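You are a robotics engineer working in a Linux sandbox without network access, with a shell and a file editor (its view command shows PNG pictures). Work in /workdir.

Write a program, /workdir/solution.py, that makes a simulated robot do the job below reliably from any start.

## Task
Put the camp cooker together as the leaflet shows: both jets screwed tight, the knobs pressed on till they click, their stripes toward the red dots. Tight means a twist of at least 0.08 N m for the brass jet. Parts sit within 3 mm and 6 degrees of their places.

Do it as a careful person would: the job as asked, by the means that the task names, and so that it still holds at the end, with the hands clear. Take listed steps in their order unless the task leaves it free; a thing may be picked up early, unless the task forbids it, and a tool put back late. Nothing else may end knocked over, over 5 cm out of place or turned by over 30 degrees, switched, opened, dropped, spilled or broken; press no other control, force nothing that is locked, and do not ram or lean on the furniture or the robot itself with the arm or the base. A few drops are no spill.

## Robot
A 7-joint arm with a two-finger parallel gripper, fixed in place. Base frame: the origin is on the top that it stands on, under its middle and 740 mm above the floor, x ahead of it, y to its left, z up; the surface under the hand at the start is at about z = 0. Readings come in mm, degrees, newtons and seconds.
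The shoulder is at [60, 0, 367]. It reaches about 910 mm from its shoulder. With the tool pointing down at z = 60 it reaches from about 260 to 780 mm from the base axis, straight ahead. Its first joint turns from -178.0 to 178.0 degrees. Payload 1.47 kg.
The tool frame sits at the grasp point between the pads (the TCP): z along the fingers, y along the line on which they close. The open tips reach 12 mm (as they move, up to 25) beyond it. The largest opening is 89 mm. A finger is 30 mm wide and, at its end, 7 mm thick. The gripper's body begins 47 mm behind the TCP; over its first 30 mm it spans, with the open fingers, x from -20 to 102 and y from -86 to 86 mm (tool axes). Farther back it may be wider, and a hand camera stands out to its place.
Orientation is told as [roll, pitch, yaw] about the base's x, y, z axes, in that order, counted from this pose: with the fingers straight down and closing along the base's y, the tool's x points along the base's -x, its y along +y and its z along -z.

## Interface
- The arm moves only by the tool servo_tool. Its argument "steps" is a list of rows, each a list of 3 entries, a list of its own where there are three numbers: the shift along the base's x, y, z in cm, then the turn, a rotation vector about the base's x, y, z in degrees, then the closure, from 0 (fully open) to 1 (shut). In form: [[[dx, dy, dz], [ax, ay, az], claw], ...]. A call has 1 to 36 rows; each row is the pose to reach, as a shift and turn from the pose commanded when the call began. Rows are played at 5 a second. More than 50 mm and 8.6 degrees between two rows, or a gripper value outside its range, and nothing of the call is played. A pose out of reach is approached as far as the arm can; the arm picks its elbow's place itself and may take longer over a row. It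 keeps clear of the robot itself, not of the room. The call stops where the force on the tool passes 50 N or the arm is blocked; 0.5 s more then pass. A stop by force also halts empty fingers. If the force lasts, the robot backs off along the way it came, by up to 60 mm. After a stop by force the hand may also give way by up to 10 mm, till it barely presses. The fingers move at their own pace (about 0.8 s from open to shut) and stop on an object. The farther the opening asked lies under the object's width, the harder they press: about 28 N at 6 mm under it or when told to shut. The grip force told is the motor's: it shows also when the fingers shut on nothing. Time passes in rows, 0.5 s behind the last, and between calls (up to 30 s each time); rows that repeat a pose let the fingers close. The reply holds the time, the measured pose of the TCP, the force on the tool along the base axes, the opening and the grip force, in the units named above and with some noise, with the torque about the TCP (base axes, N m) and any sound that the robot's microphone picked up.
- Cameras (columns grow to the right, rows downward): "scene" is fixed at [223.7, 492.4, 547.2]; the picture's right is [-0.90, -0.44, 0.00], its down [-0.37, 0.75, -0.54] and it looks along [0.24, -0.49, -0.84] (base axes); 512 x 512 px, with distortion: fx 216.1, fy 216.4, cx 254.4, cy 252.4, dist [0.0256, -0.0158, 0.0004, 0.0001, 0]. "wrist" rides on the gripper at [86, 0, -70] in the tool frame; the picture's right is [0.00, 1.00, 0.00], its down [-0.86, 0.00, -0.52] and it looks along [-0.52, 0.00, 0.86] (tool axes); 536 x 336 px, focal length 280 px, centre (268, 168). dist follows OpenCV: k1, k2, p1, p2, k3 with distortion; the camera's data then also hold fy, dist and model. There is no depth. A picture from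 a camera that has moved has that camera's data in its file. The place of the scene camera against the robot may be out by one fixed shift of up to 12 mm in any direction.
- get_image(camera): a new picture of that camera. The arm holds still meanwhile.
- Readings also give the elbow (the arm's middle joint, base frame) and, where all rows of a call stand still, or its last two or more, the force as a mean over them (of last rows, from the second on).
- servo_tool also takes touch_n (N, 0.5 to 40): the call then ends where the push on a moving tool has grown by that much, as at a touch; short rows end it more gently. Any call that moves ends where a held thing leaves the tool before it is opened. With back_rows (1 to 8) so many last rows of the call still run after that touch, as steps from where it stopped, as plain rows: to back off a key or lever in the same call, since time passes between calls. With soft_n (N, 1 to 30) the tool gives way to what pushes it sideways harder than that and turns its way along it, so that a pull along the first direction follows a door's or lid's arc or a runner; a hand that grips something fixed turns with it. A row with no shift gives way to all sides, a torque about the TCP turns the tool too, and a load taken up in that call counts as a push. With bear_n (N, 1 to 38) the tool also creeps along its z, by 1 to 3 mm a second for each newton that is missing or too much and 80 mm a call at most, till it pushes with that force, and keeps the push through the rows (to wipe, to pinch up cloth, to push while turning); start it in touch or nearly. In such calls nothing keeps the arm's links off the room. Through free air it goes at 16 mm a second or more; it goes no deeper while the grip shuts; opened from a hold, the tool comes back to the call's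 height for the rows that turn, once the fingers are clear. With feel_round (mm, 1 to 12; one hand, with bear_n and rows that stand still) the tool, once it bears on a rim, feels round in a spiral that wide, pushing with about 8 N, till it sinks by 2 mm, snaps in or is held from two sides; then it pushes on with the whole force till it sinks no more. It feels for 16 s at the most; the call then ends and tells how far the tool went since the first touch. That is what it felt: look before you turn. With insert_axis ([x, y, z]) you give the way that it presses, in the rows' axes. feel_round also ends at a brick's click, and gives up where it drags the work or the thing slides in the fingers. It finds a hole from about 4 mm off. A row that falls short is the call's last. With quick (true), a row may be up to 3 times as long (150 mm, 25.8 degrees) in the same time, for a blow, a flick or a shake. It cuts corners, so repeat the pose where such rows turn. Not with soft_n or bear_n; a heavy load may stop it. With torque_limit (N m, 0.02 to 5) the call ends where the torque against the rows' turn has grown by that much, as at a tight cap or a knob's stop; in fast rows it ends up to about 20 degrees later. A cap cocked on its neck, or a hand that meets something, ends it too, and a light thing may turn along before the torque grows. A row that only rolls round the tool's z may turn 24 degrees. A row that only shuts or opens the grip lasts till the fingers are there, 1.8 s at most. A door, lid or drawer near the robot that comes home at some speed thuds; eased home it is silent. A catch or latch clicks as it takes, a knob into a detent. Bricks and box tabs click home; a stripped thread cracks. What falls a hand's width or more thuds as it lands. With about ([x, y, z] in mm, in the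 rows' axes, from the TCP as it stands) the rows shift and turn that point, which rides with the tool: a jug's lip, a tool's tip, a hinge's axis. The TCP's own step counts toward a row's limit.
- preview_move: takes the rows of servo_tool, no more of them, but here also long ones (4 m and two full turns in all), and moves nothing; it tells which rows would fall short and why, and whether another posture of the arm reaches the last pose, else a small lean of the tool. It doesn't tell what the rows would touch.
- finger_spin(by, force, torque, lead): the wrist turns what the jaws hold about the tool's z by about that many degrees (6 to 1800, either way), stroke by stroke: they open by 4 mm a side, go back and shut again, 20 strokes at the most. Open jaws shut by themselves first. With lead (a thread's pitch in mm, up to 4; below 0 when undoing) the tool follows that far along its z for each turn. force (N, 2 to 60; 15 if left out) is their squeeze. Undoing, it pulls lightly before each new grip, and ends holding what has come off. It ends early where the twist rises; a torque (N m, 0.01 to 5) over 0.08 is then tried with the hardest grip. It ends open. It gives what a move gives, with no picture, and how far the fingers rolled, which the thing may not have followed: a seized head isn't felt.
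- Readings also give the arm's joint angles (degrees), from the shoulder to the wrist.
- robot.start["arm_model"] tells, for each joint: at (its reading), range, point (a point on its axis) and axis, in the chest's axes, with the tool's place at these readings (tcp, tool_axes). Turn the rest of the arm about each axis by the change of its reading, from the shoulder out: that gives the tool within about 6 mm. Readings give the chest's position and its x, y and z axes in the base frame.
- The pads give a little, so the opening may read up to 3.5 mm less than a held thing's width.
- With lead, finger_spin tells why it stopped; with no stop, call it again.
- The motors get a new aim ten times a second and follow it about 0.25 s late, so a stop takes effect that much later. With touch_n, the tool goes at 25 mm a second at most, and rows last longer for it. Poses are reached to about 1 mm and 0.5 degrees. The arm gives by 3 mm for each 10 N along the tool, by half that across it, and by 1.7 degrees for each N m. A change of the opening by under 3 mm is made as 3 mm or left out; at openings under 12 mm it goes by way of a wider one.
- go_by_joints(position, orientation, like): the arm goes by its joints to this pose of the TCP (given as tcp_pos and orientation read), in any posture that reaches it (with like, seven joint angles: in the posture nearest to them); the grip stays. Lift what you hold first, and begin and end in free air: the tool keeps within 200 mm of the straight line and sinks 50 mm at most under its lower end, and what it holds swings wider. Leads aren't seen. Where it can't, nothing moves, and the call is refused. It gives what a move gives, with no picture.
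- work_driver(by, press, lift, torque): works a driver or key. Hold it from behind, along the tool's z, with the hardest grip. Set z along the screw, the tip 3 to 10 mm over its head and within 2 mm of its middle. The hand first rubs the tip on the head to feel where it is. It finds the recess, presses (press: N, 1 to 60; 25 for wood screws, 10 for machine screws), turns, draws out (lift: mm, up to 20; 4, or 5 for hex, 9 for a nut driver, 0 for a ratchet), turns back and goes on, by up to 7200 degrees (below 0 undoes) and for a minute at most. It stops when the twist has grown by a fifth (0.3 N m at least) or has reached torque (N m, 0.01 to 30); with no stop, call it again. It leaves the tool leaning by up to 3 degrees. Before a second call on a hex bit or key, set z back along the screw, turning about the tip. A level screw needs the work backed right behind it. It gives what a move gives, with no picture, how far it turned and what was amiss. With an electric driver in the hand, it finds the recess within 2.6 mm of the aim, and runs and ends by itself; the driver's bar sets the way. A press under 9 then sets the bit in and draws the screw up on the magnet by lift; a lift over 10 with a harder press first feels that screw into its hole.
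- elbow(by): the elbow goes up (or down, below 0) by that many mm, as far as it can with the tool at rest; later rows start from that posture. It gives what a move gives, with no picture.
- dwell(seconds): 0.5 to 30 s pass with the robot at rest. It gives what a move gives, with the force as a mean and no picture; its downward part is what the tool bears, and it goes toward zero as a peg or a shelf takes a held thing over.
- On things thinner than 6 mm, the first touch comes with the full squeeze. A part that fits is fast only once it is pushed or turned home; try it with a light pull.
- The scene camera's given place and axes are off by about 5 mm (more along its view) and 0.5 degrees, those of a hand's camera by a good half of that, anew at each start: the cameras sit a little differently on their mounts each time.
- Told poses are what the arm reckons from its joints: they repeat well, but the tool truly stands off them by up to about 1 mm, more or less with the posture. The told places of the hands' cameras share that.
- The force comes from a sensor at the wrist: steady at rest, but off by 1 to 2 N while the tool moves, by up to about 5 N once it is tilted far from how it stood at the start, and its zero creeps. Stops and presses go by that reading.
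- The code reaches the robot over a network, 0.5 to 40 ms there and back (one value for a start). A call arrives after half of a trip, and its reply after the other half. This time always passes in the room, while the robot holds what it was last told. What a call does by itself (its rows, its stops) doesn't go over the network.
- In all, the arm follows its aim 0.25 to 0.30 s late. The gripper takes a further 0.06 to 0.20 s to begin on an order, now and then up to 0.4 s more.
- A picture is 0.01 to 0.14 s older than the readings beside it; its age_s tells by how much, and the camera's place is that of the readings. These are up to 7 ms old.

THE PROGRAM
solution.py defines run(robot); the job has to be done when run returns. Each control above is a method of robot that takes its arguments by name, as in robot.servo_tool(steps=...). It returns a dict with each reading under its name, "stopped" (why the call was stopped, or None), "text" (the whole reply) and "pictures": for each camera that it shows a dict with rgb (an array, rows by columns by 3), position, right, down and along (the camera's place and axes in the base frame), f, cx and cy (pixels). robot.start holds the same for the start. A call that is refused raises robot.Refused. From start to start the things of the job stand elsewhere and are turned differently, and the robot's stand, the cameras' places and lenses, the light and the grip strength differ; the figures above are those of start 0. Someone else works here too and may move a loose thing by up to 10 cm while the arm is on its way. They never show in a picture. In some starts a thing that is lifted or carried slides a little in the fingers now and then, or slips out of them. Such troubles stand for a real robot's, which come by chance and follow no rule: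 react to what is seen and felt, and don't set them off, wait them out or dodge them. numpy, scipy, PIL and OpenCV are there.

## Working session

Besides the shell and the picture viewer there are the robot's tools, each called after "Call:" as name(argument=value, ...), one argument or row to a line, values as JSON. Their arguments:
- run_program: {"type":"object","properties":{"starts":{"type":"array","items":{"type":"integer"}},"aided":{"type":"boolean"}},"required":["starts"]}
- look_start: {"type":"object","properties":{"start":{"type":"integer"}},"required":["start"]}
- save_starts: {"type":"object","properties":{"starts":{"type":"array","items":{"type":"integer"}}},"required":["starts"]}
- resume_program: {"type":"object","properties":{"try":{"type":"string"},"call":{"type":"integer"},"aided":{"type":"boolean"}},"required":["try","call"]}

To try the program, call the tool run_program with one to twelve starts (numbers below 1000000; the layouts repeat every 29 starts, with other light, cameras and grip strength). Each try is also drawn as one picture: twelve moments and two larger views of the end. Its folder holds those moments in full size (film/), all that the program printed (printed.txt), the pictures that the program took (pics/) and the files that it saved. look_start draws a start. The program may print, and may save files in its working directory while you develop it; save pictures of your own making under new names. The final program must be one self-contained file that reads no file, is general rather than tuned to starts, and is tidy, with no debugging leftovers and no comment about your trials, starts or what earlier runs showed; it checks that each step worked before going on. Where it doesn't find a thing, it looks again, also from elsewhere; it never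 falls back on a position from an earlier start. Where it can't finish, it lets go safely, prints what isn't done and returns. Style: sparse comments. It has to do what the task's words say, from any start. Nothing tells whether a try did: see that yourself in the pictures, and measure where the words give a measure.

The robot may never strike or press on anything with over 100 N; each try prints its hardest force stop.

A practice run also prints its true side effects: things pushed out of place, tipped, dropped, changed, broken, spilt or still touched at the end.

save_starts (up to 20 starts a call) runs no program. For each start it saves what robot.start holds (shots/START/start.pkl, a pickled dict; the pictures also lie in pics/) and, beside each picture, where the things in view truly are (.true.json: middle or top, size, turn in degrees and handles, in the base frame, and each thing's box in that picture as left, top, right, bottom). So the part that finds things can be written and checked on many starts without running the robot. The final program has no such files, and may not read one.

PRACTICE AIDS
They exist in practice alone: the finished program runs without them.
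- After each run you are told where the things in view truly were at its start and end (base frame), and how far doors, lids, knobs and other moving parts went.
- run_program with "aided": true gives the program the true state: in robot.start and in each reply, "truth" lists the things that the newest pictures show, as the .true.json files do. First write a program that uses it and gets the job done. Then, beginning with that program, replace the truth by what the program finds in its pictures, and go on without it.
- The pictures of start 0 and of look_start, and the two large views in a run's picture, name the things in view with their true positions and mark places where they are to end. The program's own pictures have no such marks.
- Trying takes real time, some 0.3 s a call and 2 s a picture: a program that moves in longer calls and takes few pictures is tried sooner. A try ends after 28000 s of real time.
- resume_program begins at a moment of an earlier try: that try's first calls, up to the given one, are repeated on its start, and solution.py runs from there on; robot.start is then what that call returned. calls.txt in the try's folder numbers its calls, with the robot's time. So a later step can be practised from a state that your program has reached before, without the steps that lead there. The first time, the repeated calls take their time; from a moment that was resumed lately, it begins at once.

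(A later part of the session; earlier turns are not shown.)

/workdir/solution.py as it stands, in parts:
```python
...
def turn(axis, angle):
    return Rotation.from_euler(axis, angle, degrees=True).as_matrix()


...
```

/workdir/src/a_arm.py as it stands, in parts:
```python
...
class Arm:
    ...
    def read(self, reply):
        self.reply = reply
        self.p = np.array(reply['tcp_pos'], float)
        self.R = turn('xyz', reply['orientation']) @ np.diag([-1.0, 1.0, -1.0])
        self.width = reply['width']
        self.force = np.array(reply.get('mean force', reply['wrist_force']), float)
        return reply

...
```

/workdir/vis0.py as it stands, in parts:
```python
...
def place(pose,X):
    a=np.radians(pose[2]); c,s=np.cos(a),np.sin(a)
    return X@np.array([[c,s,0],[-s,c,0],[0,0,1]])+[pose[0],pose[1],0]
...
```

Call:
run_program(
  starts=[0,1,2,3,4,5,6,7,8,9],
  aided=true,
)

```text
start 0: the program ran to its end; ended at 43 s after 30 calls; force stops 0; side effects: none; picture: runs/009_start0/film.png
truly, at the start (base frame, mm): cooker case middle [272.0, 111.0, 39.0], turned -98.0 degrees; drip dish middle [69.0, 416.0, 7.0], turned -103.0 degrees; large burner ring middle [509.0, -414.0, 17.0], turned 88.0 degrees; large burner cap middle [179.0, -181.0, 8.0], turned -58.0 degrees; pan support middle [220.0, 365.0, 31.0], turned -90.0 degrees; drip dish middle [446.0, -167.0, 7.0], turned -93.0 degrees; small burner ring middle [342.0, -170.0, 17.0], turned -148.0 degrees; small burner cap middle [138.0, -302.0, 8.0], turned -93.0 degrees; pan support middle [463.0, -285.0, 31.0], turned 87.0 degrees; wind shield middle [400.0, 400.0, 49.0], turned -80.0 degrees; wind shield middle [441.0, 407.0, 49.0], turned -80.0 degrees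; wind shield middle [483.0, 414.0, 49.0], turned -80.0 degrees; wind shield middle [524.0, 421.0, 49.0], turned -80.0 degrees; brass jet middle [241.0, -250.0, 7.0], turned 92.0 degrees; gas knob middle [264.0, -158.0, 13.0], turned -134.0 degrees; brass jet middle [271.0, -424.0, 7.0], turned -59.0 degrees
truly, at the end (base frame, mm): cooker case middle [272.0, 111.0, 39.0], turned -98.0 degrees; drip dish middle [69.0, 416.0, 7.0], turned -103.0 degrees; large burner ring middle [509.0, -414.0, 17.0], turned 88.0 degrees; large burner cap middle [179.0, -181.0, 8.0], turned -58.0 degrees; pan support middle [220.0, 365.0, 31.0], turned -90.0 degrees; drip dish middle [446.0, -167.0, 7.0], turned -93.0 degrees; small burner ring middle [342.0, -170.0, 17.0], turned -148.0 degrees; small burner cap middle [138.0, -302.0, 8.0], turned -93.0 degrees; pan support middle [463.0, -285.0, 31.0], turned 87.0 degrees; wind shield middle [400.0, 400.0, 49.0], turned -80.0 degrees; wind shield middle [441.0, 407.0, 49.0], turned -80.0 degrees; wind shield middle [483.0, 414.0, 49.0], turned -80.0 degrees; wind shield middle [524.0, 421.0, 49.0], turned -80.0 degrees; gas knob middle [264.0, -158.0, 13.0], turned -134.0 degrees; gas knob middle [448.0, 61.0, 13.0], turned 176.0 degrees; cooker leaflet middle [655.0, 72.0, 133.0], turned -85.0 degrees

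start 1: the program ran to its end; ended at 43 s after 30 calls; force stops 0; side effects: none; picture: runs/009_start1/film.png
truly, at the start (base frame, mm): cooker case middle [351.0, 59.0, 39.0], turned -107.0 degrees; drip dish middle [312.0, 544.0, 7.0], turned 102.0 degrees; large burner ring middle [315.0, -477.0, 17.0], turned -54.0 degrees; large burner cap middle [165.0, -400.0, 8.0], turned -10.0 degrees; pan support middle [62.0, 320.0, 31.0], turned -16.0 degrees; drip dish middle [435.0, -272.0, 7.0], turned -112.0 degrees; small burner ring middle [247.0, -222.0, 17.0], turned 168.0 degrees; small burner cap middle [254.0, -380.0, 8.0], turned 148.0 degrees; pan support middle [450.0, -444.0, 31.0], turned 154.0 degrees; wind shield middle [244.0, 368.0, 49.0], turned -94.0 degrees; wind shield middle [286.0, 365.0, 49.0], turned -94.0 degrees; wind shield middle [328.0, 362.0, 49.0], turned -94.0 degrees; wind shield middle [370.0, 359.0, 49.0], turned -94.0 degrees; gas knob middle [23.0, -282.0, 13.0], turned -66.0 degrees; gas knob middle [540.0, -293.0, 13.0], turned 34.0 degrees; cooker leaflet middle [641.0, 11.0, 133.0], turned -89.0 degrees
truly, at the end (base frame, mm): cooker case middle [351.0, 59.0, 39.0], turned -107.0 degrees; drip dish middle [312.0, 544.0, 7.0], turned 102.0 degrees; large burner cap middle [165.0, -400.0, 8.0], turned -10.0 degrees; pan support middle [62.0, 320.0, 31.0], turned -16.0 degrees; drip dish middle [435.0, -272.0, 7.0], turned -112.0 degrees; small burner ring middle [247.0, -222.0, 17.0], turned 168.0 degrees; small burner cap middle [254.0, -380.0, 8.0], turned 148.0 degrees; pan support middle [450.0, -444.0, 31.0], turned 154.0 degrees; wind shield middle [244.0, 368.0, 49.0], turned -94.0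 degrees; wind shield middle [286.0, 365.0, 49.0], turned -94.0 degrees; wind shield middle [328.0, 362.0, 49.0], turned -94.0 degrees; wind shield middle [370.0, 359.0, 49.0], turned -94.0 degrees; brass jet middle [161.0, -166.0, 7.0], turned -71.0 degrees; gas knob middle [23.0, -282.0, 13.0], turned -66.0 degrees; brass jet middle [311.0, -296.0, 7.0], turned 131.0 degrees; gas knob middle [540.0, -293.0, 13.0], turned 34.0 degrees

start 2: the program ran to its end; ended at 42 s after 30 calls; force stops 0; side effects: none; picture: runs/009_start2/film.png
truly, at the start (base frame, mm): cooker case middle [282.0, 26.0, 39.0], turned -95.0 degrees; drip dish middle [253.0, 495.0, 7.0], turned -72.0 degrees; large burner ring middle [72.0, -192.0, 17.0], turned -31.0 degrees; large burner cap middle [244.0, -416.0, 8.0], turned 52.0 degrees; pan support middle [156.0, 308.0, 31.0], turned 157.0 degrees; drip dish middle [428.0, -238.0, 7.0], turned -77.0 degrees; small burner ring middle [337.0, -281.0, 17.0], turned -89.0 degrees; small burner cap middle [170.0, -241.0, 8.0], turned 169.0 degrees; pan support middle [478.0, -408.0, 31.0], turned -92.0 degrees; wind shield middle [394.0, 342.0, 49.0], turned -87.0 degrees; wind shield middle [436.0, 344.0, 49.0], turned -87.0 degrees; wind shield middle [478.0, 346.0, 49.0], turned -87.0 degrees; wind shield middle [520.0, 348.0, 49.0], turned -87.0 degrees; brass jet middle [346.0, -191.0, 7.0], turned -21.0 degrees; gas knob middle [467.0, -121.0, 13.0], turned -47.0 degrees; brass jet middle [489.0, -326.0, 7.0], turned 168.0 degrees
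truly, at the end (base frame, mm): cooker case middle [282.0, 26.0, 39.0], turned -95.0 degrees; large burner ring middle [72.0, -192.0, 17.0], turned -31.0 degrees; large burner cap middle [244.0, -416.0, 8.0], turned 52.0 degrees; pan support middle [156.0, 308.0, 31.0], turned 157.0 degrees; drip dish middle [428.0, -238.0, 7.0], turned -77.0 degrees; small burner ring middle [337.0, -281.0, 17.0], turned -89.0 degrees; small burner cap middle [170.0, -241.0, 8.0], turned 169.0 degrees; pan support middle [478.0, -408.0, 31.0], turned -92.0 degrees; wind shield middle [436.0, 344.0, 49.0], turned -87.0 degrees; wind shield middle [478.0, 346.0, 49.0], turned -87.0 degrees; wind shield middle [520.0, 348.0, 49.0], turned -87.0 degrees; brass jet middle [346.0, -191.0, 7.0], turned -21.0 degrees; gas knob middle [467.0, -121.0, 13.0], turned -47.0 degrees; brass jet middle [489.0, -326.0, 7.0], turned 168.0 degrees; gas knob middle [528.0, -255.0, 13.0], turned 125.0 degrees; cooker leaflet middle [662.0, 14.0, 133.0], turned -96.0 degrees

start 3: the program ran to its end; ended at 43 s after 30 calls; force stops 0; side effects: none; picture: runs/009_start3/film.png
truly, at the start (base frame, mm): cooker case middle [377.0, 146.0, 39.0], turned -97.0 degrees; drip dish middle [277.0, 563.0, 7.0], turned -166.0 degrees; large burner ring middle [397.0, -220.0, 17.0], turned -149.0 degrees; large burner cap middle [230.0, -324.0, 8.0], turned -14.0 degrees; pan support middle [70.0, 367.0, 31.0], turned 130.0 degrees; drip dish middle [593.0, -209.0, 7.0], turned 106.0 degrees; small burner ring middle [217.0, -209.0, 17.0], turned 101.0 degrees; small burner cap middle [278.0, -125.0, 8.0], turned -67.0 degrees; pan support middle [460.0, -361.0, 31.0], turned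 35.0 degrees; wind shield middle [370.0, 492.0, 49.0], turned -88.0 degrees; wind shield middle [412.0, 493.0, 49.0], turned -88.0 degrees; wind shield middle [454.0, 495.0, 49.0], turned -88.0 degrees; wind shield middle [496.0, 496.0, 49.0], turned -88.0 degrees; gas knob middle [416.0, -83.0, 13.0], turned 5.0 degrees; gas knob middle [91.0, -189.0, 13.0], turned -70.0 degrees; cooker leaflet middle [650.0, 112.0, 133.0], turned -96.0 degrees
truly, at the end (base frame, mm): cooker case middle [377.0, 146.0, 39.0], turned -97.0 degrees; drip dish middle [277.0, 563.0, 7.0], turned -166.0 degrees; large burner ring middle [397.0, -220.0, 17.0], turned -149.0 degrees; large burner cap middle [230.0, -324.0, 8.0], turned -14.0 degrees; pan support middle [70.0, 367.0, 31.0], turned 130.0 degrees; drip dish middle [593.0, -209.0, 7.0], turned 106.0 degrees; small burner ring middle [217.0, -209.0, 17.0], turned 101.0 degrees; small burner cap middle [278.0, -125.0, 8.0], turned -67.0 degrees; pan support middle [460.0, -361.0, 31.0], turned 35.0 degrees; wind shield middle [370.0, 492.0, 49.0], turned -88.0 degrees; wind shield middle [412.0, 493.0, 49.0], turned -88.0 degrees; brass jet middle [210.0, -10.0, 7.0], turned -108.0 degrees; gas knob middle [416.0, -83.0, 13.0], turned 5.0 degrees; gas knob middle [91.0, -189.0, 13.0], turned -70.0 degrees; cooker leaflet middle [650.0, 112.0, 133.0], turned -96.0 degrees; shield rack middle [432.0, 494.0, 13.0], turned -88.0 degrees

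start 4: the program ran to its end; ended at 45 s after 30 calls; force stops 0; side effects: none; picture: runs/009_start4/film.png
truly, at the start (base frame, mm): cooker case middle [282.0, 174.0, 39.0], turned -101.0 degrees; drip dish middle [77.0, 551.0, 7.0], turned -175.0 degrees; large burner ring middle [437.0, -289.0, 17.0], turned -109.0 degrees; large burner cap middle [324.0, -318.0, 8.0], turned -120.0 degrees; pan support middle [210.0, 455.0, 31.0], turned -58.0 degrees; drip dish middle [463.0, -97.0, 7.0], turned -82.0 degrees; small burner ring middle [308.0, -142.0, 17.0], turned -98.0 degrees; small burner cap middle [621.0, -93.0, 8.0], turned -82.0 degrees; pan support middle [581.0, -261.0, 31.0], turned -139.0 degrees; wind shield middle [364.0, 471.0, 49.0], turned -88.0 degrees; wind shield middle [406.0, 472.0, 49.0], turned -88.0 degrees; wind shield middle [448.0, 473.0, 49.0], turned -88.0 degrees; wind shield middle [490.0, 474.0, 49.0], turned -88.0 degrees; brass jet middle [467.0, 120.0, 7.0], turned -27.0 degrees; gas knob middle [221.0, -55.0, 13.0], turned 162.0 degrees; brass jet middle [479.0, 30.0, 7.0], turned -156.0 degrees
truly, at the end (base frame, mm): cooker case middle [282.0, 174.0, 39.0], turned -101.0 degrees; drip dish middle [77.0, 551.0, 7.0], turned -175.0 degrees; pan support middle [210.0, 455.0, 31.0], turned -58.0 degrees; drip dish middle [463.0, -97.0, 7.0], turned -82.0 degrees; small burner cap middle [621.0, -93.0, 8.0], turned -82.0 degrees; pan support middle [581.0, -261.0, 31.0], turned -139.0 degrees; wind shield middle [364.0, 471.0, 49.0], turned -88.0 degrees; wind shield middle [406.0, 472.0, 49.0], turned -88.0 degrees; wind shield middle [448.0, 473.0, 49.0], turned -88.0 degrees; wind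 shield middle [490.0, 474.0, 49.0], turned -88.0 degrees; brass jet middle [467.0, 120.0, 7.0], turned -27.0 degrees; gas knob middle [221.0, -55.0, 13.0], turned 162.0 degrees; brass jet middle [479.0, 30.0, 7.0], turned -156.0 degrees; cooker leaflet middle [659.0, 184.0, 133.0], turned -92.0 degrees; shield rack middle [426.0, 473.0, 13.0], turned -88.0 degrees

start 5: the program ran to its end; ended at 41 s after 30 calls; force stops 0; side effects: none; picture: runs/009_start5/film.png
truly, at the start (base frame, mm): cooker case middle [277.0, 30.0, 39.0], turned -86.0 degrees; drip dish middle [176.0, 494.0, 7.0], turned 35.0 degrees; large burner ring middle [176.0, -433.0, 17.0], turned 87.0 degrees; large burner cap middle [522.0, -309.0, 8.0], turned -93.0 degrees; pan support middle [95.0, 298.0, 31.0], turned 49.0 degrees; drip dish middle [473.0, -113.0, 7.0], turned -86.0 degrees; small burner ring middle [342.0, -461.0, 17.0], turned -40.0 degrees; small burner cap middle [236.0, -268.0, 8.0], turned 124.0 degrees; pan support middle [424.0, -335.0, 31.0], turned -80.0 degrees; wind shield middle [344.0, 358.0, 49.0], turned -107.0 degrees; wind shield middle [384.0, 345.0, 49.0], turned -107.0 degrees; wind shield middle [424.0, 333.0, 49.0], turned -107.0 degrees; wind shield middle [464.0, 320.0, 49.0], turned -107.0 degrees; brass jet middle [359.0, -185.0, 7.0], turned -76.0 degrees; gas knob middle [536.0, -386.0, 13.0], turned 122.0 degrees; gas knob middle [501.0, 75.0, 13.0], turned -74.0 degrees
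truly, at the end (base frame, mm): cooker case middle [277.0, 30.0, 39.0], turned -86.0 degrees; drip dish middle [176.0, 494.0, 7.0], turned 35.0 degrees; large burner cap middle [522.0, -309.0, 8.0], turned -93.0 degrees; pan support middle [95.0, 298.0, 31.0], turned 49.0 degrees; drip dish middle [473.0, -113.0, 7.0], turned -86.0 degrees; small burner ring middle [342.0, -461.0, 17.0], turned -40.0 degrees; small burner cap middle [236.0, -268.0, 8.0], turned 124.0 degrees; pan support middle [424.0, -335.0, 31.0], turned -80.0 degrees; wind shield middle [344.0, 358.0, 49.0], turned -107.0 degrees; wind shield middle [384.0, 345.0, 49.0], turned -107.0 degrees; wind shield middle [424.0, 333.0, 49.0], turned -107.0 degrees; wind shield middle [464.0, 320.0, 49.0], turned -107.0 degrees; brass jet middle [359.0, -185.0, 7.0], turned -76.0 degrees; gas knob middle [536.0, -386.0, 13.0], turned 122.0 degrees; brass jet middle [51.0, -283.0, 7.0], turned -147.0 degrees; gas knob middle [501.0, 75.0, 13.0], turned -74.0 degrees

start 6: the program ran to its end; ended at 41 s after 30 calls; force stops 0; side effects: none; picture: runs/009_start6/film.png
truly, at the start (base frame, mm): cooker case middle [273.0, 56.0, 39.0], turned -94.0 degrees; drip dish middle [93.0, 538.0, 7.0], turned -42.0 degrees; large burner ring middle [377.0, -439.0, 17.0], turned 21.0 degrees; large burner cap middle [313.0, -333.0, 8.0], turned -173.0 degrees; pan support middle [176.0, 374.0, 31.0], turned -38.0 degrees; drip dish middle [447.0, -288.0, 7.0], turned 63.0 degrees; small burner ring middle [352.0, -180.0, 17.0], turned -170.0 degrees; small burner cap middle [43.0, -309.0, 8.0], turned 74.0 degrees; pan support middle [607.0, -329.0, 31.0], turned -20.0 degrees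; wind shield middle [327.0, 334.0, 49.0], turned -58.0 degrees; wind shield middle [363.0, 356.0, 49.0], turned -58.0 degrees; wind shield middle [398.0, 379.0, 49.0], turned -58.0 degrees; wind shield middle [434.0, 401.0, 49.0], turned -58.0 degrees; gas knob middle [273.0, -169.0, 13.0], turned -104.0 degrees; gas knob middle [286.0, -237.0, 13.0], turned 110.0 degrees
truly, at the end (base frame, mm): cooker case middle [273.0, 56.0, 39.0], turned -94.0 degrees; drip dish middle [93.0, 538.0, 7.0], turned -42.0 degrees; large burner ring middle [377.0, -439.0, 17.0], turned 21.0 degrees; large burner cap middle [313.0, -333.0, 8.0], turned -173.0 degrees; pan support middle [176.0, 374.0, 31.0], turned -38.0 degrees; drip dish middle [447.0, -288.0, 7.0], turned 63.0 degrees; small burner ring middle [352.0, -180.0, 17.0], turned -170.0 degrees; small burner cap middle [43.0, -309.0, 8.0], turned 74.0 degrees; pan support middle [607.0, -329.0, 31.0], turned -20.0 degrees; wind shield middle [327.0, 334.0, 49.0], turned -58.0 degrees; wind shield middle [363.0, 356.0, 49.0], turned -58.0 degrees; wind shield middle [398.0, 379.0, 49.0], turned -58.0 degrees; wind shield middle [434.0, 401.0, 49.0], turned -58.0 degrees; gas knob middle [273.0, -169.0, 13.0], turned -104.0 degrees; gas knob middle [286.0, -237.0, 13.0], turned 110.0 degrees; cooker leaflet middle [614.0, 109.0, 133.0], turned -85.0 degrees

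start 7: the program ran to its end; ended at 45 s after 30 calls; force stops 0; side effects: none; picture: runs/009_start7/film.png
truly, at the start (base frame, mm): cooker case middle [295.0, 206.0, 39.0], turned 92.0 degrees; drip dish middle [123.0, 615.0, 7.0], turned -114.0 degrees; large burner ring middle [425.0, -232.0, 17.0], turned 164.0 degrees; large burner cap middle [159.0, -140.0, 8.0], turned 10.0 degrees; pan support middle [75.0, 337.0, 31.0], turned 122.0 degrees; drip dish middle [477.0, -88.0, 7.0], turned 84.0 degrees; small burner ring middle [295.0, -46.0, 17.0], turned 114.0 degrees; small burner cap middle [376.0, -77.0, 8.0], turned 41.0 degrees; pan support middle [537.0, -253.0, 31.0], turned 178.0 degrees; wind shield middle [242.0, 502.0, 49.0], turned -80.0 degrees; wind shield middle [284.0, 509.0, 49.0], turned -80.0 degrees; wind shield middle [325.0, 517.0, 49.0], turned -80.0 degrees; wind shield middle [366.0, 524.0, 49.0], turned -80.0 degrees; gas knob middle [232.0, -202.0, 13.0], turned -59.0 degrees; gas knob middle [215.0, -49.0, 13.0], turned 84.0 degrees; cooker leaflet middle [582.0, 223.0, 133.0], turned -93.0 degrees
truly, at the end (base frame, mm): cooker case middle [295.0, 206.0, 39.0], turned 92.0 degrees; drip dish middle [123.0, 615.0, 7.0], turned -114.0 degrees; large burner ring middle [425.0, -232.0, 17.0], turned 164.0 degrees; large burner cap middle [159.0, -140.0, 8.0], turned 10.0 degrees; pan support middle [75.0, 337.0, 31.0], turned 122.0 degrees; drip dish middle [477.0, -88.0, 7.0], turned 84.0 degrees; small burner ring middle [295.0, -46.0, 17.0], turned 114.0 degrees; small burner cap middle [376.0, -77.0, 8.0], turned 41.0 degrees; pan support middle [537.0, -253.0, 31.0], turned 178.0 degrees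; wind shield middle [242.0, 502.0, 49.0], turned -80.0 degrees; wind shield middle [284.0, 509.0, 49.0], turned -80.0 degrees; wind shield middle [325.0, 517.0, 49.0], turned -80.0 degrees; wind shield middle [366.0, 524.0, 49.0], turned -80.0 degrees; brass jet middle [326.0, -235.0, 7.0], turned -130.0 degrees; gas knob middle [232.0, -202.0, 13.0], turned -59.0 degrees; gas knob middle [215.0, -49.0, 13.0], turned 84.0 degrees

start 8: the program ran to its end; ended at 44 s after 30 calls; force stops 0; side effects: none; picture: runs/009_start8/film.png
truly, at the start (base frame, mm): cooker case middle [299.0, 77.0, 39.0], turned -91.0 degrees; drip dish middle [252.0, 555.0, 7.0], turned 91.0 degrees; large burner ring middle [287.0, -283.0, 17.0], turned 55.0 degrees; large burner cap middle [194.0, -329.0, 8.0], turned -112.0 degrees; pan support middle [179.0, 431.0, 31.0], turned 127.0 degrees; drip dish middle [416.0, -208.0, 7.0], turned -102.0 degrees; small burner ring middle [559.0, -143.0, 17.0], turned -173.0 degrees; small burner cap middle [453.0, -56.0, 8.0], turned 101.0 degrees; pan support middle [469.0, -348.0, 31.0], turned 29.0 degrees; wind shield middle [329.0, 390.0, 49.0], turned -102.0 degrees; wind shield middle [370.0, 381.0, 49.0], turned -102.0 degrees; wind shield middle [411.0, 373.0, 49.0], turned -102.0 degrees; wind shield middle [452.0, 364.0, 49.0], turned -102.0 degrees; gas knob middle [268.0, -213.0, 13.0], turned 174.0 degrees; gas knob middle [444.0, 65.0, 13.0], turned 115.0 degrees; cooker leaflet middle [653.0, 117.0, 133.0], turned -94.0 degrees
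truly, at the end (base frame, mm): cooker case middle [299.0, 77.0, 39.0], turned -91.0 degrees; drip dish middle [252.0, 555.0, 7.0], turned 91.0 degrees; large burner ring middle [287.0, -283.0, 17.0], turned 55.0 degrees; large burner cap middle [194.0, -329.0, 8.0], turned -112.0 degrees; pan support middle [179.0, 431.0, 31.0], turned 127.0 degrees; drip dish middle [416.0, -208.0, 7.0], turned -102.0 degrees; small burner ring middle [559.0, -143.0, 17.0], turned -173.0 degrees; small burner cap middle [453.0, -56.0, 8.0], turned 101.0 degrees; pan support middle [469.0, -348.0, 31.0], turned 29.0 degrees; wind shield middle [329.0, 390.0, 49.0], turned -102.0 degrees; wind shield middle [370.0, 381.0, 49.0], turned -102.0 degrees; wind shield middle [411.0, 373.0, 49.0], turned -102.0 degrees; wind shield middle [452.0, 364.0, 49.0], turned -102.0 degrees; brass jet middle [202.0, -134.0, 7.0], turned 96.0 degrees; gas knob middle [268.0, -213.0, 13.0], turned 174.0 degrees; brass jet middle [181.0, -183.0, 7.0], turned -51.0 degrees

start 9: the program ran to its end; ended at 46 s after 30 calls; force stops 0; side effects: none; picture: runs/009_start9/film.png
truly, at the start (base frame, mm): cooker case middle [286.0, 76.0, 39.0], turned -89.0 degrees; drip dish middle [325.0, 563.0, 7.0], turned 92.0 degrees; large burner ring middle [110.0, -203.0, 17.0], turned -155.0 degrees; large burner cap middle [239.0, -391.0, 8.0], turned -34.0 degrees; pan support middle [136.0, 506.0, 31.0], turned 56.0 degrees; drip dish middle [385.0, -165.0, 7.0], turned -90.0 degrees; small burner ring middle [442.0, 31.0, 17.0], turned 79.0 degrees; small burner cap middle [441.0, -372.0, 8.0], turned -133.0 degrees; pan support middle [528.0, -188.0, 31.0], turned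 -119.0 degrees; wind shield middle [272.0, 376.0, 49.0], turned -69.0 degrees; wind shield middle [311.0, 391.0, 49.0], turned -69.0 degrees; wind shield middle [350.0, 406.0, 49.0], turned -69.0 degrees; wind shield middle [390.0, 421.0, 49.0], turned -69.0 degrees; gas knob middle [192.0, -229.0, 13.0], turned -42.0 degrees; gas knob middle [249.0, -224.0, 13.0], turned -20.0 degrees; shield rack middle [330.0, 398.0, 13.0], turned -69.0 degrees
truly, at the end (base frame, mm): cooker case middle [286.0, 76.0, 39.0], turned -89.0 degrees; drip dish middle [325.0, 563.0, 7.0], turned 92.0 degrees; large burner ring middle [110.0, -203.0, 17.0], turned -155.0 degrees; large burner cap middle [239.0, -391.0, 8.0], turned -34.0 degrees; pan support middle [136.0, 506.0, 31.0], turned 56.0 degrees; drip dish middle [385.0, -165.0, 7.0], turned -90.0 degrees; small burner ring middle [442.0, 31.0, 17.0], turned 79.0 degrees; pan support middle [528.0, -188.0, 31.0], turned -119.0 degrees; wind shield middle [272.0, 376.0, 49.0], turned -69.0 degrees; wind shield middle [311.0, 391.0, 49.0], turned -69.0 degrees; wind shield middle [350.0, 406.0, 49.0], turned -69.0 degrees; wind shield middle [390.0, 421.0, 49.0], turned -69.0 degrees; brass jet middle [269.0, -144.0, 7.0], turned -80.0 degrees; gas knob middle [192.0, -229.0, 13.0], turned -42.0 degrees; brass jet middle [160.0, -322.0, 7.0], turned -21.0 degrees; gas knob middle [249.0, -224.0, 13.0], turned -20.0 degrees
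```

```bash
cd /workdir
cat > dev.py <<'E'
import json,glob,os,cv2,numpy as np,sys
np.set_printoptions(precision=2,suppress=True,linewidth=170)
def picture(f):
    j=json.load(open(f[:-4]+'.json')); j={k:(np.array(v) if isinstance(v,list) else v) for k,v in j.items()}
    j['rgb']=cv2.imread(f)[:,:,::-1].copy(); return j
def dataset(run):
    fs=sorted(glob.glob(f'runs/{run}/pics/*wrist.png'))[1:]; log=json.load(open(f'runs/{run}/log.json'))
    T={}
    for l in log:
        for t in l['truth']: T[(t['name'],tuple(t['centre']))]=t
    return [picture(f) for f in fs],log,list(T.values())
E
python3 - <<'E'
from dev import *
P,log,T=dataset('009_start0'); print({k:v for k,v in log[0].items() if k not in('truth','text')}); print(len(P),len(T))
sys.path.insert(0,'src'); from a_arm import *
for p,l in list(zip(P,log))[::3]:
    R=turn('xyz',l['orientation'])@np.diag([-1.,1,-1]); print(R.T@(p['position']-l['tcp_pos']),(R.T@p['along']*1000),(R.T@p['right']*1000))
E
cat > geo1.py <<'E'
from dev import *
from vis0 import place
from scipy.optimize import least_squares
from scipy.spatial.transform import Rotation as Rot
class W:
    def __init__(s,j):
        s.im=cv2.GaussianBlur(j['rgb'].astype(np.float32),(0,0),0.6); s.p0=j['position']; s.C0=Rot.from_matrix(np.c_[j['right'],j['down'],j['along']]).as_matrix(); s.f=j['f']; s.c=np.array([j['cx'],j['cy']])-0.5; s.set(np.zeros(6))
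    def set(s,d): s.p=s.p0+s.C0@d[:3]; s.C=s.C0@Rot.from_rotvec(np.radians(d[3:])).as_matrix()
    def proj(s,X):
        Y=(X-s.p)@s.C; return Y[...,:2]/Y[...,2:]*s.f+s.c
    def search(s,X,N,pol,rng):
        u=s.proj(X); T=np.cross(N,[0,0,1.]); t=s.proj(X+T*.1)-u; n=np.c_[-t[:,1],t[:,0]]; n/=np.linalg.norm(n,axis=1)[:,None]; n*=np.sign(((s.proj(X+N*.1)-u)*n).sum(1))[:,None]
        o=np.arange(-rng-1,rng+1.01,.5); q=(u[:,None]+o[None,:,None]*n[:,None]).astype(np.float32)
        pr=cv2.remap(s.im,q[...,0],q[...,1],cv2.INTER_CUBIC); d=pr[:,2:]-pr[:,:-2]; o=o[1:-1]
        g=np.where(pol[:,None]==0,np.linalg.norm(d,axis=2)/1.73,pol[:,None]*d.mean(2))
        pk=(g[:,1:-1]>=g[:,2:])&(g[:,1:-1]>g[:,:-2]); sc=np.where(pk,g[:,1:-1]*np.exp(-.5*(o[1:-1]/rng*1.5)**2),0); k=sc.argmax(1)+1; i=np.arange(len(k))
        a,b,c=g[i,k-1],g[i,k],g[i,k+1]; off=o[k]+.25*(a-c)/(a-2*b+c-1e-6)
        fing=(u[:,1]>205)&(np.abs(u[:,0]-268)>95)
        ok=(sc.max(1)>7)&(u[:,0]>5)&(u[:,0]<530)&(u[:,1]>5)&(u[:,1]<330)&~fing
        return u+off[:,None]*n,n,ok
def circ(x,y,z,r,n,pol):
    a=np.arange(n)*2*np.pi/n; N=np.c_[np.cos(a),np.sin(a),0*a]; return np.c_[[x,y,z]+N*r,N,a*0+pol]
def seg(a,b,z,n,pol):
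    a=np.array(a,float);b=np.array(b,float);t=(np.arange(n)+1)/(n+1); d=(b-a)/np.linalg.norm(b-a); return np.c_[a+(b-a)*t[:,None],t*0+z,np.tile([d[1],-d[0],0,pol],(n,1))]
def poly(P,z,ns,pol): return np.vstack([seg(P[i],P[(i+1)%len(P)],z,ns[i%len(ns)],pol) for i in range(len(P))])
def rect(x,y,a,b,z,ns,pol): return poly([(x-a,y-b),(x+a,y-b),(x+a,y+b),(x-a,y+b)],z,ns,pol)
G=dict(zd=55,doty=-62,dotr=3,spy=-85,disc=8,t1x=-26,t1w=4.8,t1a=-91,t1b=-76,t2x=26,t2w=3,t2a=-91,t2b=-83,bx=80,by=10,bz=69,br=13.5,sx=40,sz=64,sr=7,sri=5.2,slx=160,sly=7,sla=3.2,slb=71,slz=77,bkx=75.5,bky=91,studz=77,studr=2.8,spz=68,spr=2.8,front=-103)
def model(g):
    M={}
    for s in (-1,1):
        x=80*s; z=g['zd']
        M['dot',s]=circ(x,-62,z,g['dotr'],12,1); M['disc',s]=circ(x,g['spy'],z,g['disc'],20,1)
        for t in ('t1','t2'): M[t,s]=poly([(x+g[t+'x']-g[t+'w'],g[t+'a']),(x+g[t+'x']+g[t+'w'],g[t+'a']),(x+g[t+'x'],g[t+'b'])],z,[3,4,4],1)
        M['boss',s]=circ(s*g['bx'],g['by'],g['bz'],g['br'],32,0)
        M['stud',s]=circ(s*g['bx'],g['by'],g['studz'],g['studr'],10,0)
        M['spin',s]=circ(x,g['spy'],g['spz'],g['spr'],10,0)
        M['sock',s]=np.vstack([circ(s*g['bx']+i*g['sx'],g['by']+j*g['sx'],g['sz'],g['sr'],14,0) for i in(-1,1) for j in(-1,1)])
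        M['socki',s]=np.vstack([circ(s*g['bx']+i*g['sx'],g['by']+j*g['sx'],g['sz'],g['sri'],14,0) for i in(-1,1) for j in(-1,1)])
        M['side',s]=rect(s*g['slx'],g['sly'],g['sla'],g['slb'],g['slz'],[3,20],1)
        M['back',s]=rect(s*g['bkx'],g['bky'],g['slb'],g['sla'],g['slz'],[20,3],1)
    M['front',0]=seg((-160,g['front']),(160,g['front']),g['zd'],30,-1)
    return np.vstack(list(M.values())),np.concatenate([[k[0]]*len(v) for k,v in M.items()])
if __name__=='__main__':
  res=[]
  for st in range(10):
    P,log,T=dataset(f'009_start{st}'); c=[t for t in T if t['name']=='cooker case'][0]; a=np.radians(c['yaw'])
    V=[W(p) for p in P[10:]]; keys=[k for k in G if k!='doty']
    x=np.r_[c['centre'][0]-8*np.cos(a),c['centre'][1]-8*np.sin(a),c['yaw'],np.zeros(6),[G[k] for k in keys],np.zeros(6*len(V))]; x0=x.copy(); ng=len(keys)
    def world(x):
        M,L=model(dict(zip(keys,x[9:9+ng]))); return place(x[:3],M[:,:3]),place([0,0,x[2]],M[:,3:6]),M[:,6],L
    def setv(x,i): V[i].set(x[3:9]+x[9+ng+6*i:][:6])
    for it,rng in enumerate((9,6,4,3,2,1.5,1.5,1.5)):
        X,N,pol,L=world(x); obs=[]
        for i,v in enumerate(V):
            setv(x,i); e,n,ok=v.search(X,N,pol,rng)
            if it<4: ok&=pol!=0
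            obs.append((e,n,ok))
        def f(x,raw=False):
            X=world(x)[0]; r=[]
            for i,(v,(e,n,ok)) in enumerate(zip(V,obs)):
                setv(x,i); r.append(((v.proj(X)-e)*n).sum(1)[ok])
            r=np.concatenate(r)
            if raw: return r
            s=rng/5; r=r/np.sqrt(1+(r/s)**2)**.5
            return np.r_[r,(x[3:9])/[3,3,3,.3,.3,.3]*.3,(x-x0)[9:9+ng]*(30 if it<2 else .1),x[9+ng:]/np.tile([.3,.3,.3,.05,.05,.05],len(V))]
        x=least_squares(f,x,max_nfev=5).x
    print(st,x[:3]-x0[:3],x[3:9],np.median(np.abs(f(x,1))).round(2),np.abs(x[9+ng:].reshape(-1,6)).max(0)); res.append(x[9:9+ng])
  print({k:(round(float(m),2),round(float(s),2)) for k,m,s in zip(keys,np.median(res,0),np.std(res,0))})
E
time python3 geo1.py
```

```text
{'stopped': None, 'taken': ''}
14 19
0 [ 2.98 -1.39 -0.35] [ 3.03  0.42 -2.55  0.05 -0.41  0.08] 0.16 [0.06 0.08 0.05 0.01 0.01 0.01]
1 [ 1.45 -1.87  0.26] [-1.25  0.85  2.35 -0.3   0.01  0.16] 0.11 [0.1  0.12 0.27 0.02 0.02 0.01]
2 [ 3.35 -1.41  0.6 ] [ 0.55 -1.07 -0.97 -0.21  0.08 -0.09] 0.13 [0.06 0.02 0.09 0.01 0.01 0.02]
3 [ 0.99 -1.75  0.67] [ 1.95 -0.38 -1.57 -0.01  0.23 -0.02] 0.26 [0.07 0.17 0.17 0.02 0.02 0.01]
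4 [ 2.38 -1.78  0.14] [-0.73  3.9   1.32 -0.02  0.06  0.02] 0.12 [0.06 0.11 0.23 0.02 0.02 0.02]
5 [ 4.94 -2.6   0.21] [ 1.83 -0.3   2.38  0.   -0.56  0.3 ] 0.22 [0.54 0.69 0.4  0.12 0.07 0.02]
6 [ 3.72 -0.27  0.21] [-1.79 -1.08 -1.49 -0.23  0.48 -0.06] 0.21 [0.11 0.13 0.12 0.03 0.01 0.03]
7 [-2.54  0.84 -0.52] [ 1.81 -3.21 -4.88 -0.21  0.27 -0.16] 0.21 [0.07 0.02 0.21 0.   0.01 0.01]
8 [ 1.96 -1.17  0.44] [ 1.15 -0.49  4.31  0.22 -0.33  0.06] 0.14 [0.07 0.06 0.11 0.02 0.01 0.02]
9 [ 3.7  -0.46 -0.24] [ 2.02 -0.98 -1.2  -0.31  0.01 -0.11] 0.13 [0.04 0.09 0.21 0.02 0.01 0.02]
{'zd': (55.62, 0.53), 'dotr': (2.71, 0.16), 'spy': (-85.07, 0.03), 'disc': (8.0, 0.16), 't1x': (-25.88, 0.03), 't1w': (4.59, 0.2), 't1a': (-90.68, 0.09), 't1b': (-75.97, 0.28), 't2x': (25.91, 0.01), 't2w': (2.34, 0.11), 't2a': (-89.77, 0.06), 't2b': (-80.24, 0.56), 'bx': (79.9, 0.06), 'by': (9.17, 0.11), 'bz': (69.11, 0.5), 'br': (13.04, 0.02), 'sx': (40.82, 0.26), 'sz': (63.23, 0.27), 'sr': (5.77, 0.6), 'sri': (5.01, 0.18), 'slx': (159.91, 0.27), 'sly': (5.15, 0.12), 'sla': (2.85, 0.16), 'slb': (70.9, 0.12), 'slz': (73.18, 0.75), 'bkx': (75.8, 0.1), 'bky': (91.05, 0.07), 'studz': (76.66, 0.96), 'studr': (2.17, 0.53), 'spz': (66.67, 0.52), 'spr': (2.1, 0.11), 'front': (-104.37, 0.1)}Traceback (most recent call last):
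  File "<stdin>", line 5, in <module>
KeyError: 'orientation'

real	0m36.359s
user	1m5.724s
sys	0m0.062s
```

```bash
cd /workdir; python3 - <<'E'
import re
s=open('geo1.py').read()
s=s.replace("def model(g):","G.update(zd=55.5,t2w=2.6,t2a=-89.8,t2b=-81,by=9.1,br=13,sx=41,sz=63.5,sr=6.8,sri=4.9,sly=5.1,slz=73.5,sla=2.85,bkx=75.8,front=-104.4,spz=67,spr=2.4,studr=2.4,slo=4.6)\ndef model(g):")
s=s.replace("    M['front',0]","        M['sideo',s]=rect(s*g['slx'],g['sly'],g['slo'],g['slb']+2.5,g['slz'],[0,20],0); M['backo',s]=rect(s*g['bkx'],g['bky'],g['slb']+2.5,g['slo'],g['slz'],[20,0],0)\n    M['front',0]")
s=s.replace("x=np.r_[c['centre'][0]-8*np.cos(a),c['centre'][1]-8*np.sin(a)","x=np.r_[c['centre'][0]-6.6*np.cos(a)-2.8*np.sin(a),c['centre'][1]-6.6*np.sin(a)+2.8*np.cos(a)")
s=s.replace("(9,6,4,3,2,1.5,1.5,1.5)","(9,6,4,3,1.5,1,1,1)")
s=s.replace("for st in range(10):","for st in range(11):").replace("P,log,T=dataset(f'009_start{st}');","P,log,T=dataset(f'009_start{st if st<10 else 1}'); P=P if st<10 else P[:10]+[picture(f) for f in sorted(glob.glob('runs/004_start1/pics/*wrist.png'))[1:8]];")
s+='''
  print(dict(zip(keys,res[-1].round(2).tolist())))
  X,N,pol,L=world(x); out=[]
  for i in (1,6):
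    setv(x,i); im=cv2.resize(P[10+i]['rgb'][:,:,::-1],None,fx=4,fy=4,interpolation=cv2.INTER_CUBIC)
    for u in V[i].proj(X): cv2.circle(im,tuple(int(t) for t in (u+.5)*4),1,(0,0,255),-1)
    out.append(im[:1100,900:1800] if i==1 else im[:1100,900:1950])
  cv2.imwrite('v/a.png',np.hstack(out))
'''
open('geo1.py','w').write(s)
E
python3 geo1.py
```

```text
0 [ 0.41  0.4  -0.36] [ 3.05  0.45 -2.5   0.06 -0.41  0.08] 0.12 [0.05 0.07 0.04 0.   0.01 0.01]
1 [-0.8   0.28  0.2 ] [-1.08  0.86  2.3  -0.3  -0.03  0.21] 0.1 [0.11 0.12 0.25 0.01 0.01 0.01]
2 [0.67 0.22 0.56] [ 0.56 -1.13 -0.84 -0.21  0.08 -0.05] 0.12 [0.04 0.01 0.1  0.01 0.   0.01]
3 [-1.58 -0.06  0.53] [ 2.19 -0.18 -1.63  0.03  0.16  0.11] 0.18 [0.08 0.16 0.13 0.02 0.01 0.01]
4 [-0.09  0.14  0.12] [-0.74  3.79  1.37 -0.03  0.06  0.05] 0.1 [0.05 0.12 0.23 0.02 0.02 0.01]
5 [ 2.02 -1.38  0.24] [ 1.97 -0.63  2.8  -0.04 -0.59  0.28] 0.16 [0.57 0.71 0.39 0.12 0.07 0.02]
6 [1.   1.33 0.21] [-1.67 -0.98 -1.44 -0.2   0.46 -0.07] 0.15 [0.09 0.13 0.14 0.03 0.01 0.03]
7 [ 0.32 -0.44 -0.6 ] [ 1.88 -3.06 -4.77 -0.17  0.25 -0.08] 0.13 [0.08 0.05 0.21 0.01 0.02 0.01]
8 [-0.84  0.28  0.42] [ 1.23 -0.39  4.47  0.25 -0.35  0.08] 0.13 [0.07 0.09 0.14 0.01 0.01 0.02]
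9 [ 0.88  0.9  -0.27] [ 2.08 -1.   -1.09 -0.3  -0.   -0.09] 0.12 [0.03 0.09 0.21 0.02 0.   0.01]
10 [-0.5   1.8   0.05] [ 0.17  0.63  1.51 -0.38  0.01  0.39] 0.13 [0.15 0.15 0.11 0.01 0.01 0.01]
{'zd': (55.6, 0.47), 'dotr': (2.7, 0.18), 'spy': (-85.05, 0.07), 'disc': (7.99, 0.16), 't1x': (-25.87, 0.03), 't1w': (4.59, 0.2), 't1a': (-90.73, 0.1), 't1b': (-75.99, 0.2), 't2x': (25.92, 0.02), 't2w': (2.33, 0.15), 't2a': (-89.78, 0.07), 't2b': (-80.11, 0.68), 'bx': (79.92, 0.05), 'by': (9.12, 0.05), 'bz': (69.05, 0.47), 'br': (13.04, 0.02), 'sx': (40.96, 0.03), 'sz': (63.23, 0.43), 'sr': (6.69, 0.12), 'sri': (4.97, 0.19), 'slx': (159.91, 0.23), 'sly': (5.15, 0.12), 'sla': (2.87, 0.17), 'slb': (70.94, 0.14), 'slz': (73.0, 0.59), 'bkx': (75.83, 0.1), 'bky': (91.09, 0.07), 'studz': (77.05, 0.44), 'studr': (1.9, 0.14), 'spz': (66.62, 0.41), 'spr': (2.08, 0.08), 'front': (-104.37, 0.14), 'slo': (4.96, 0.14)}
{'zd': 55.76, 'dotr': 2.94, 'spy': -84.82, 'disc': 7.99, 't1x': -25.85, 't1w': 4.82, 't1a': -90.79, 't1b': -76.08, 't2x': 25.92, 't2w': 2.71, 't2a': -89.84, 't2b': -81.84, 'bx': 79.96, 'by': 9.1, 'bz': 69.5, 'br': 13.03, 'sx': 40.96, 'sz': 63.49, 'sr': 6.5, 'sri': 5.22, 'slx': 159.85, 'sly': 4.95, 'sla': 3.01, 'slb': 71.13, 'slz': 73.59, 'bkx': 76.0, 'bky': 90.99, 'studz': 77.42, 'studr': 2.03, 'spz': 67.18, 'spr': 2.09, 'front': -104.71, 'slo': 4.76}
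```

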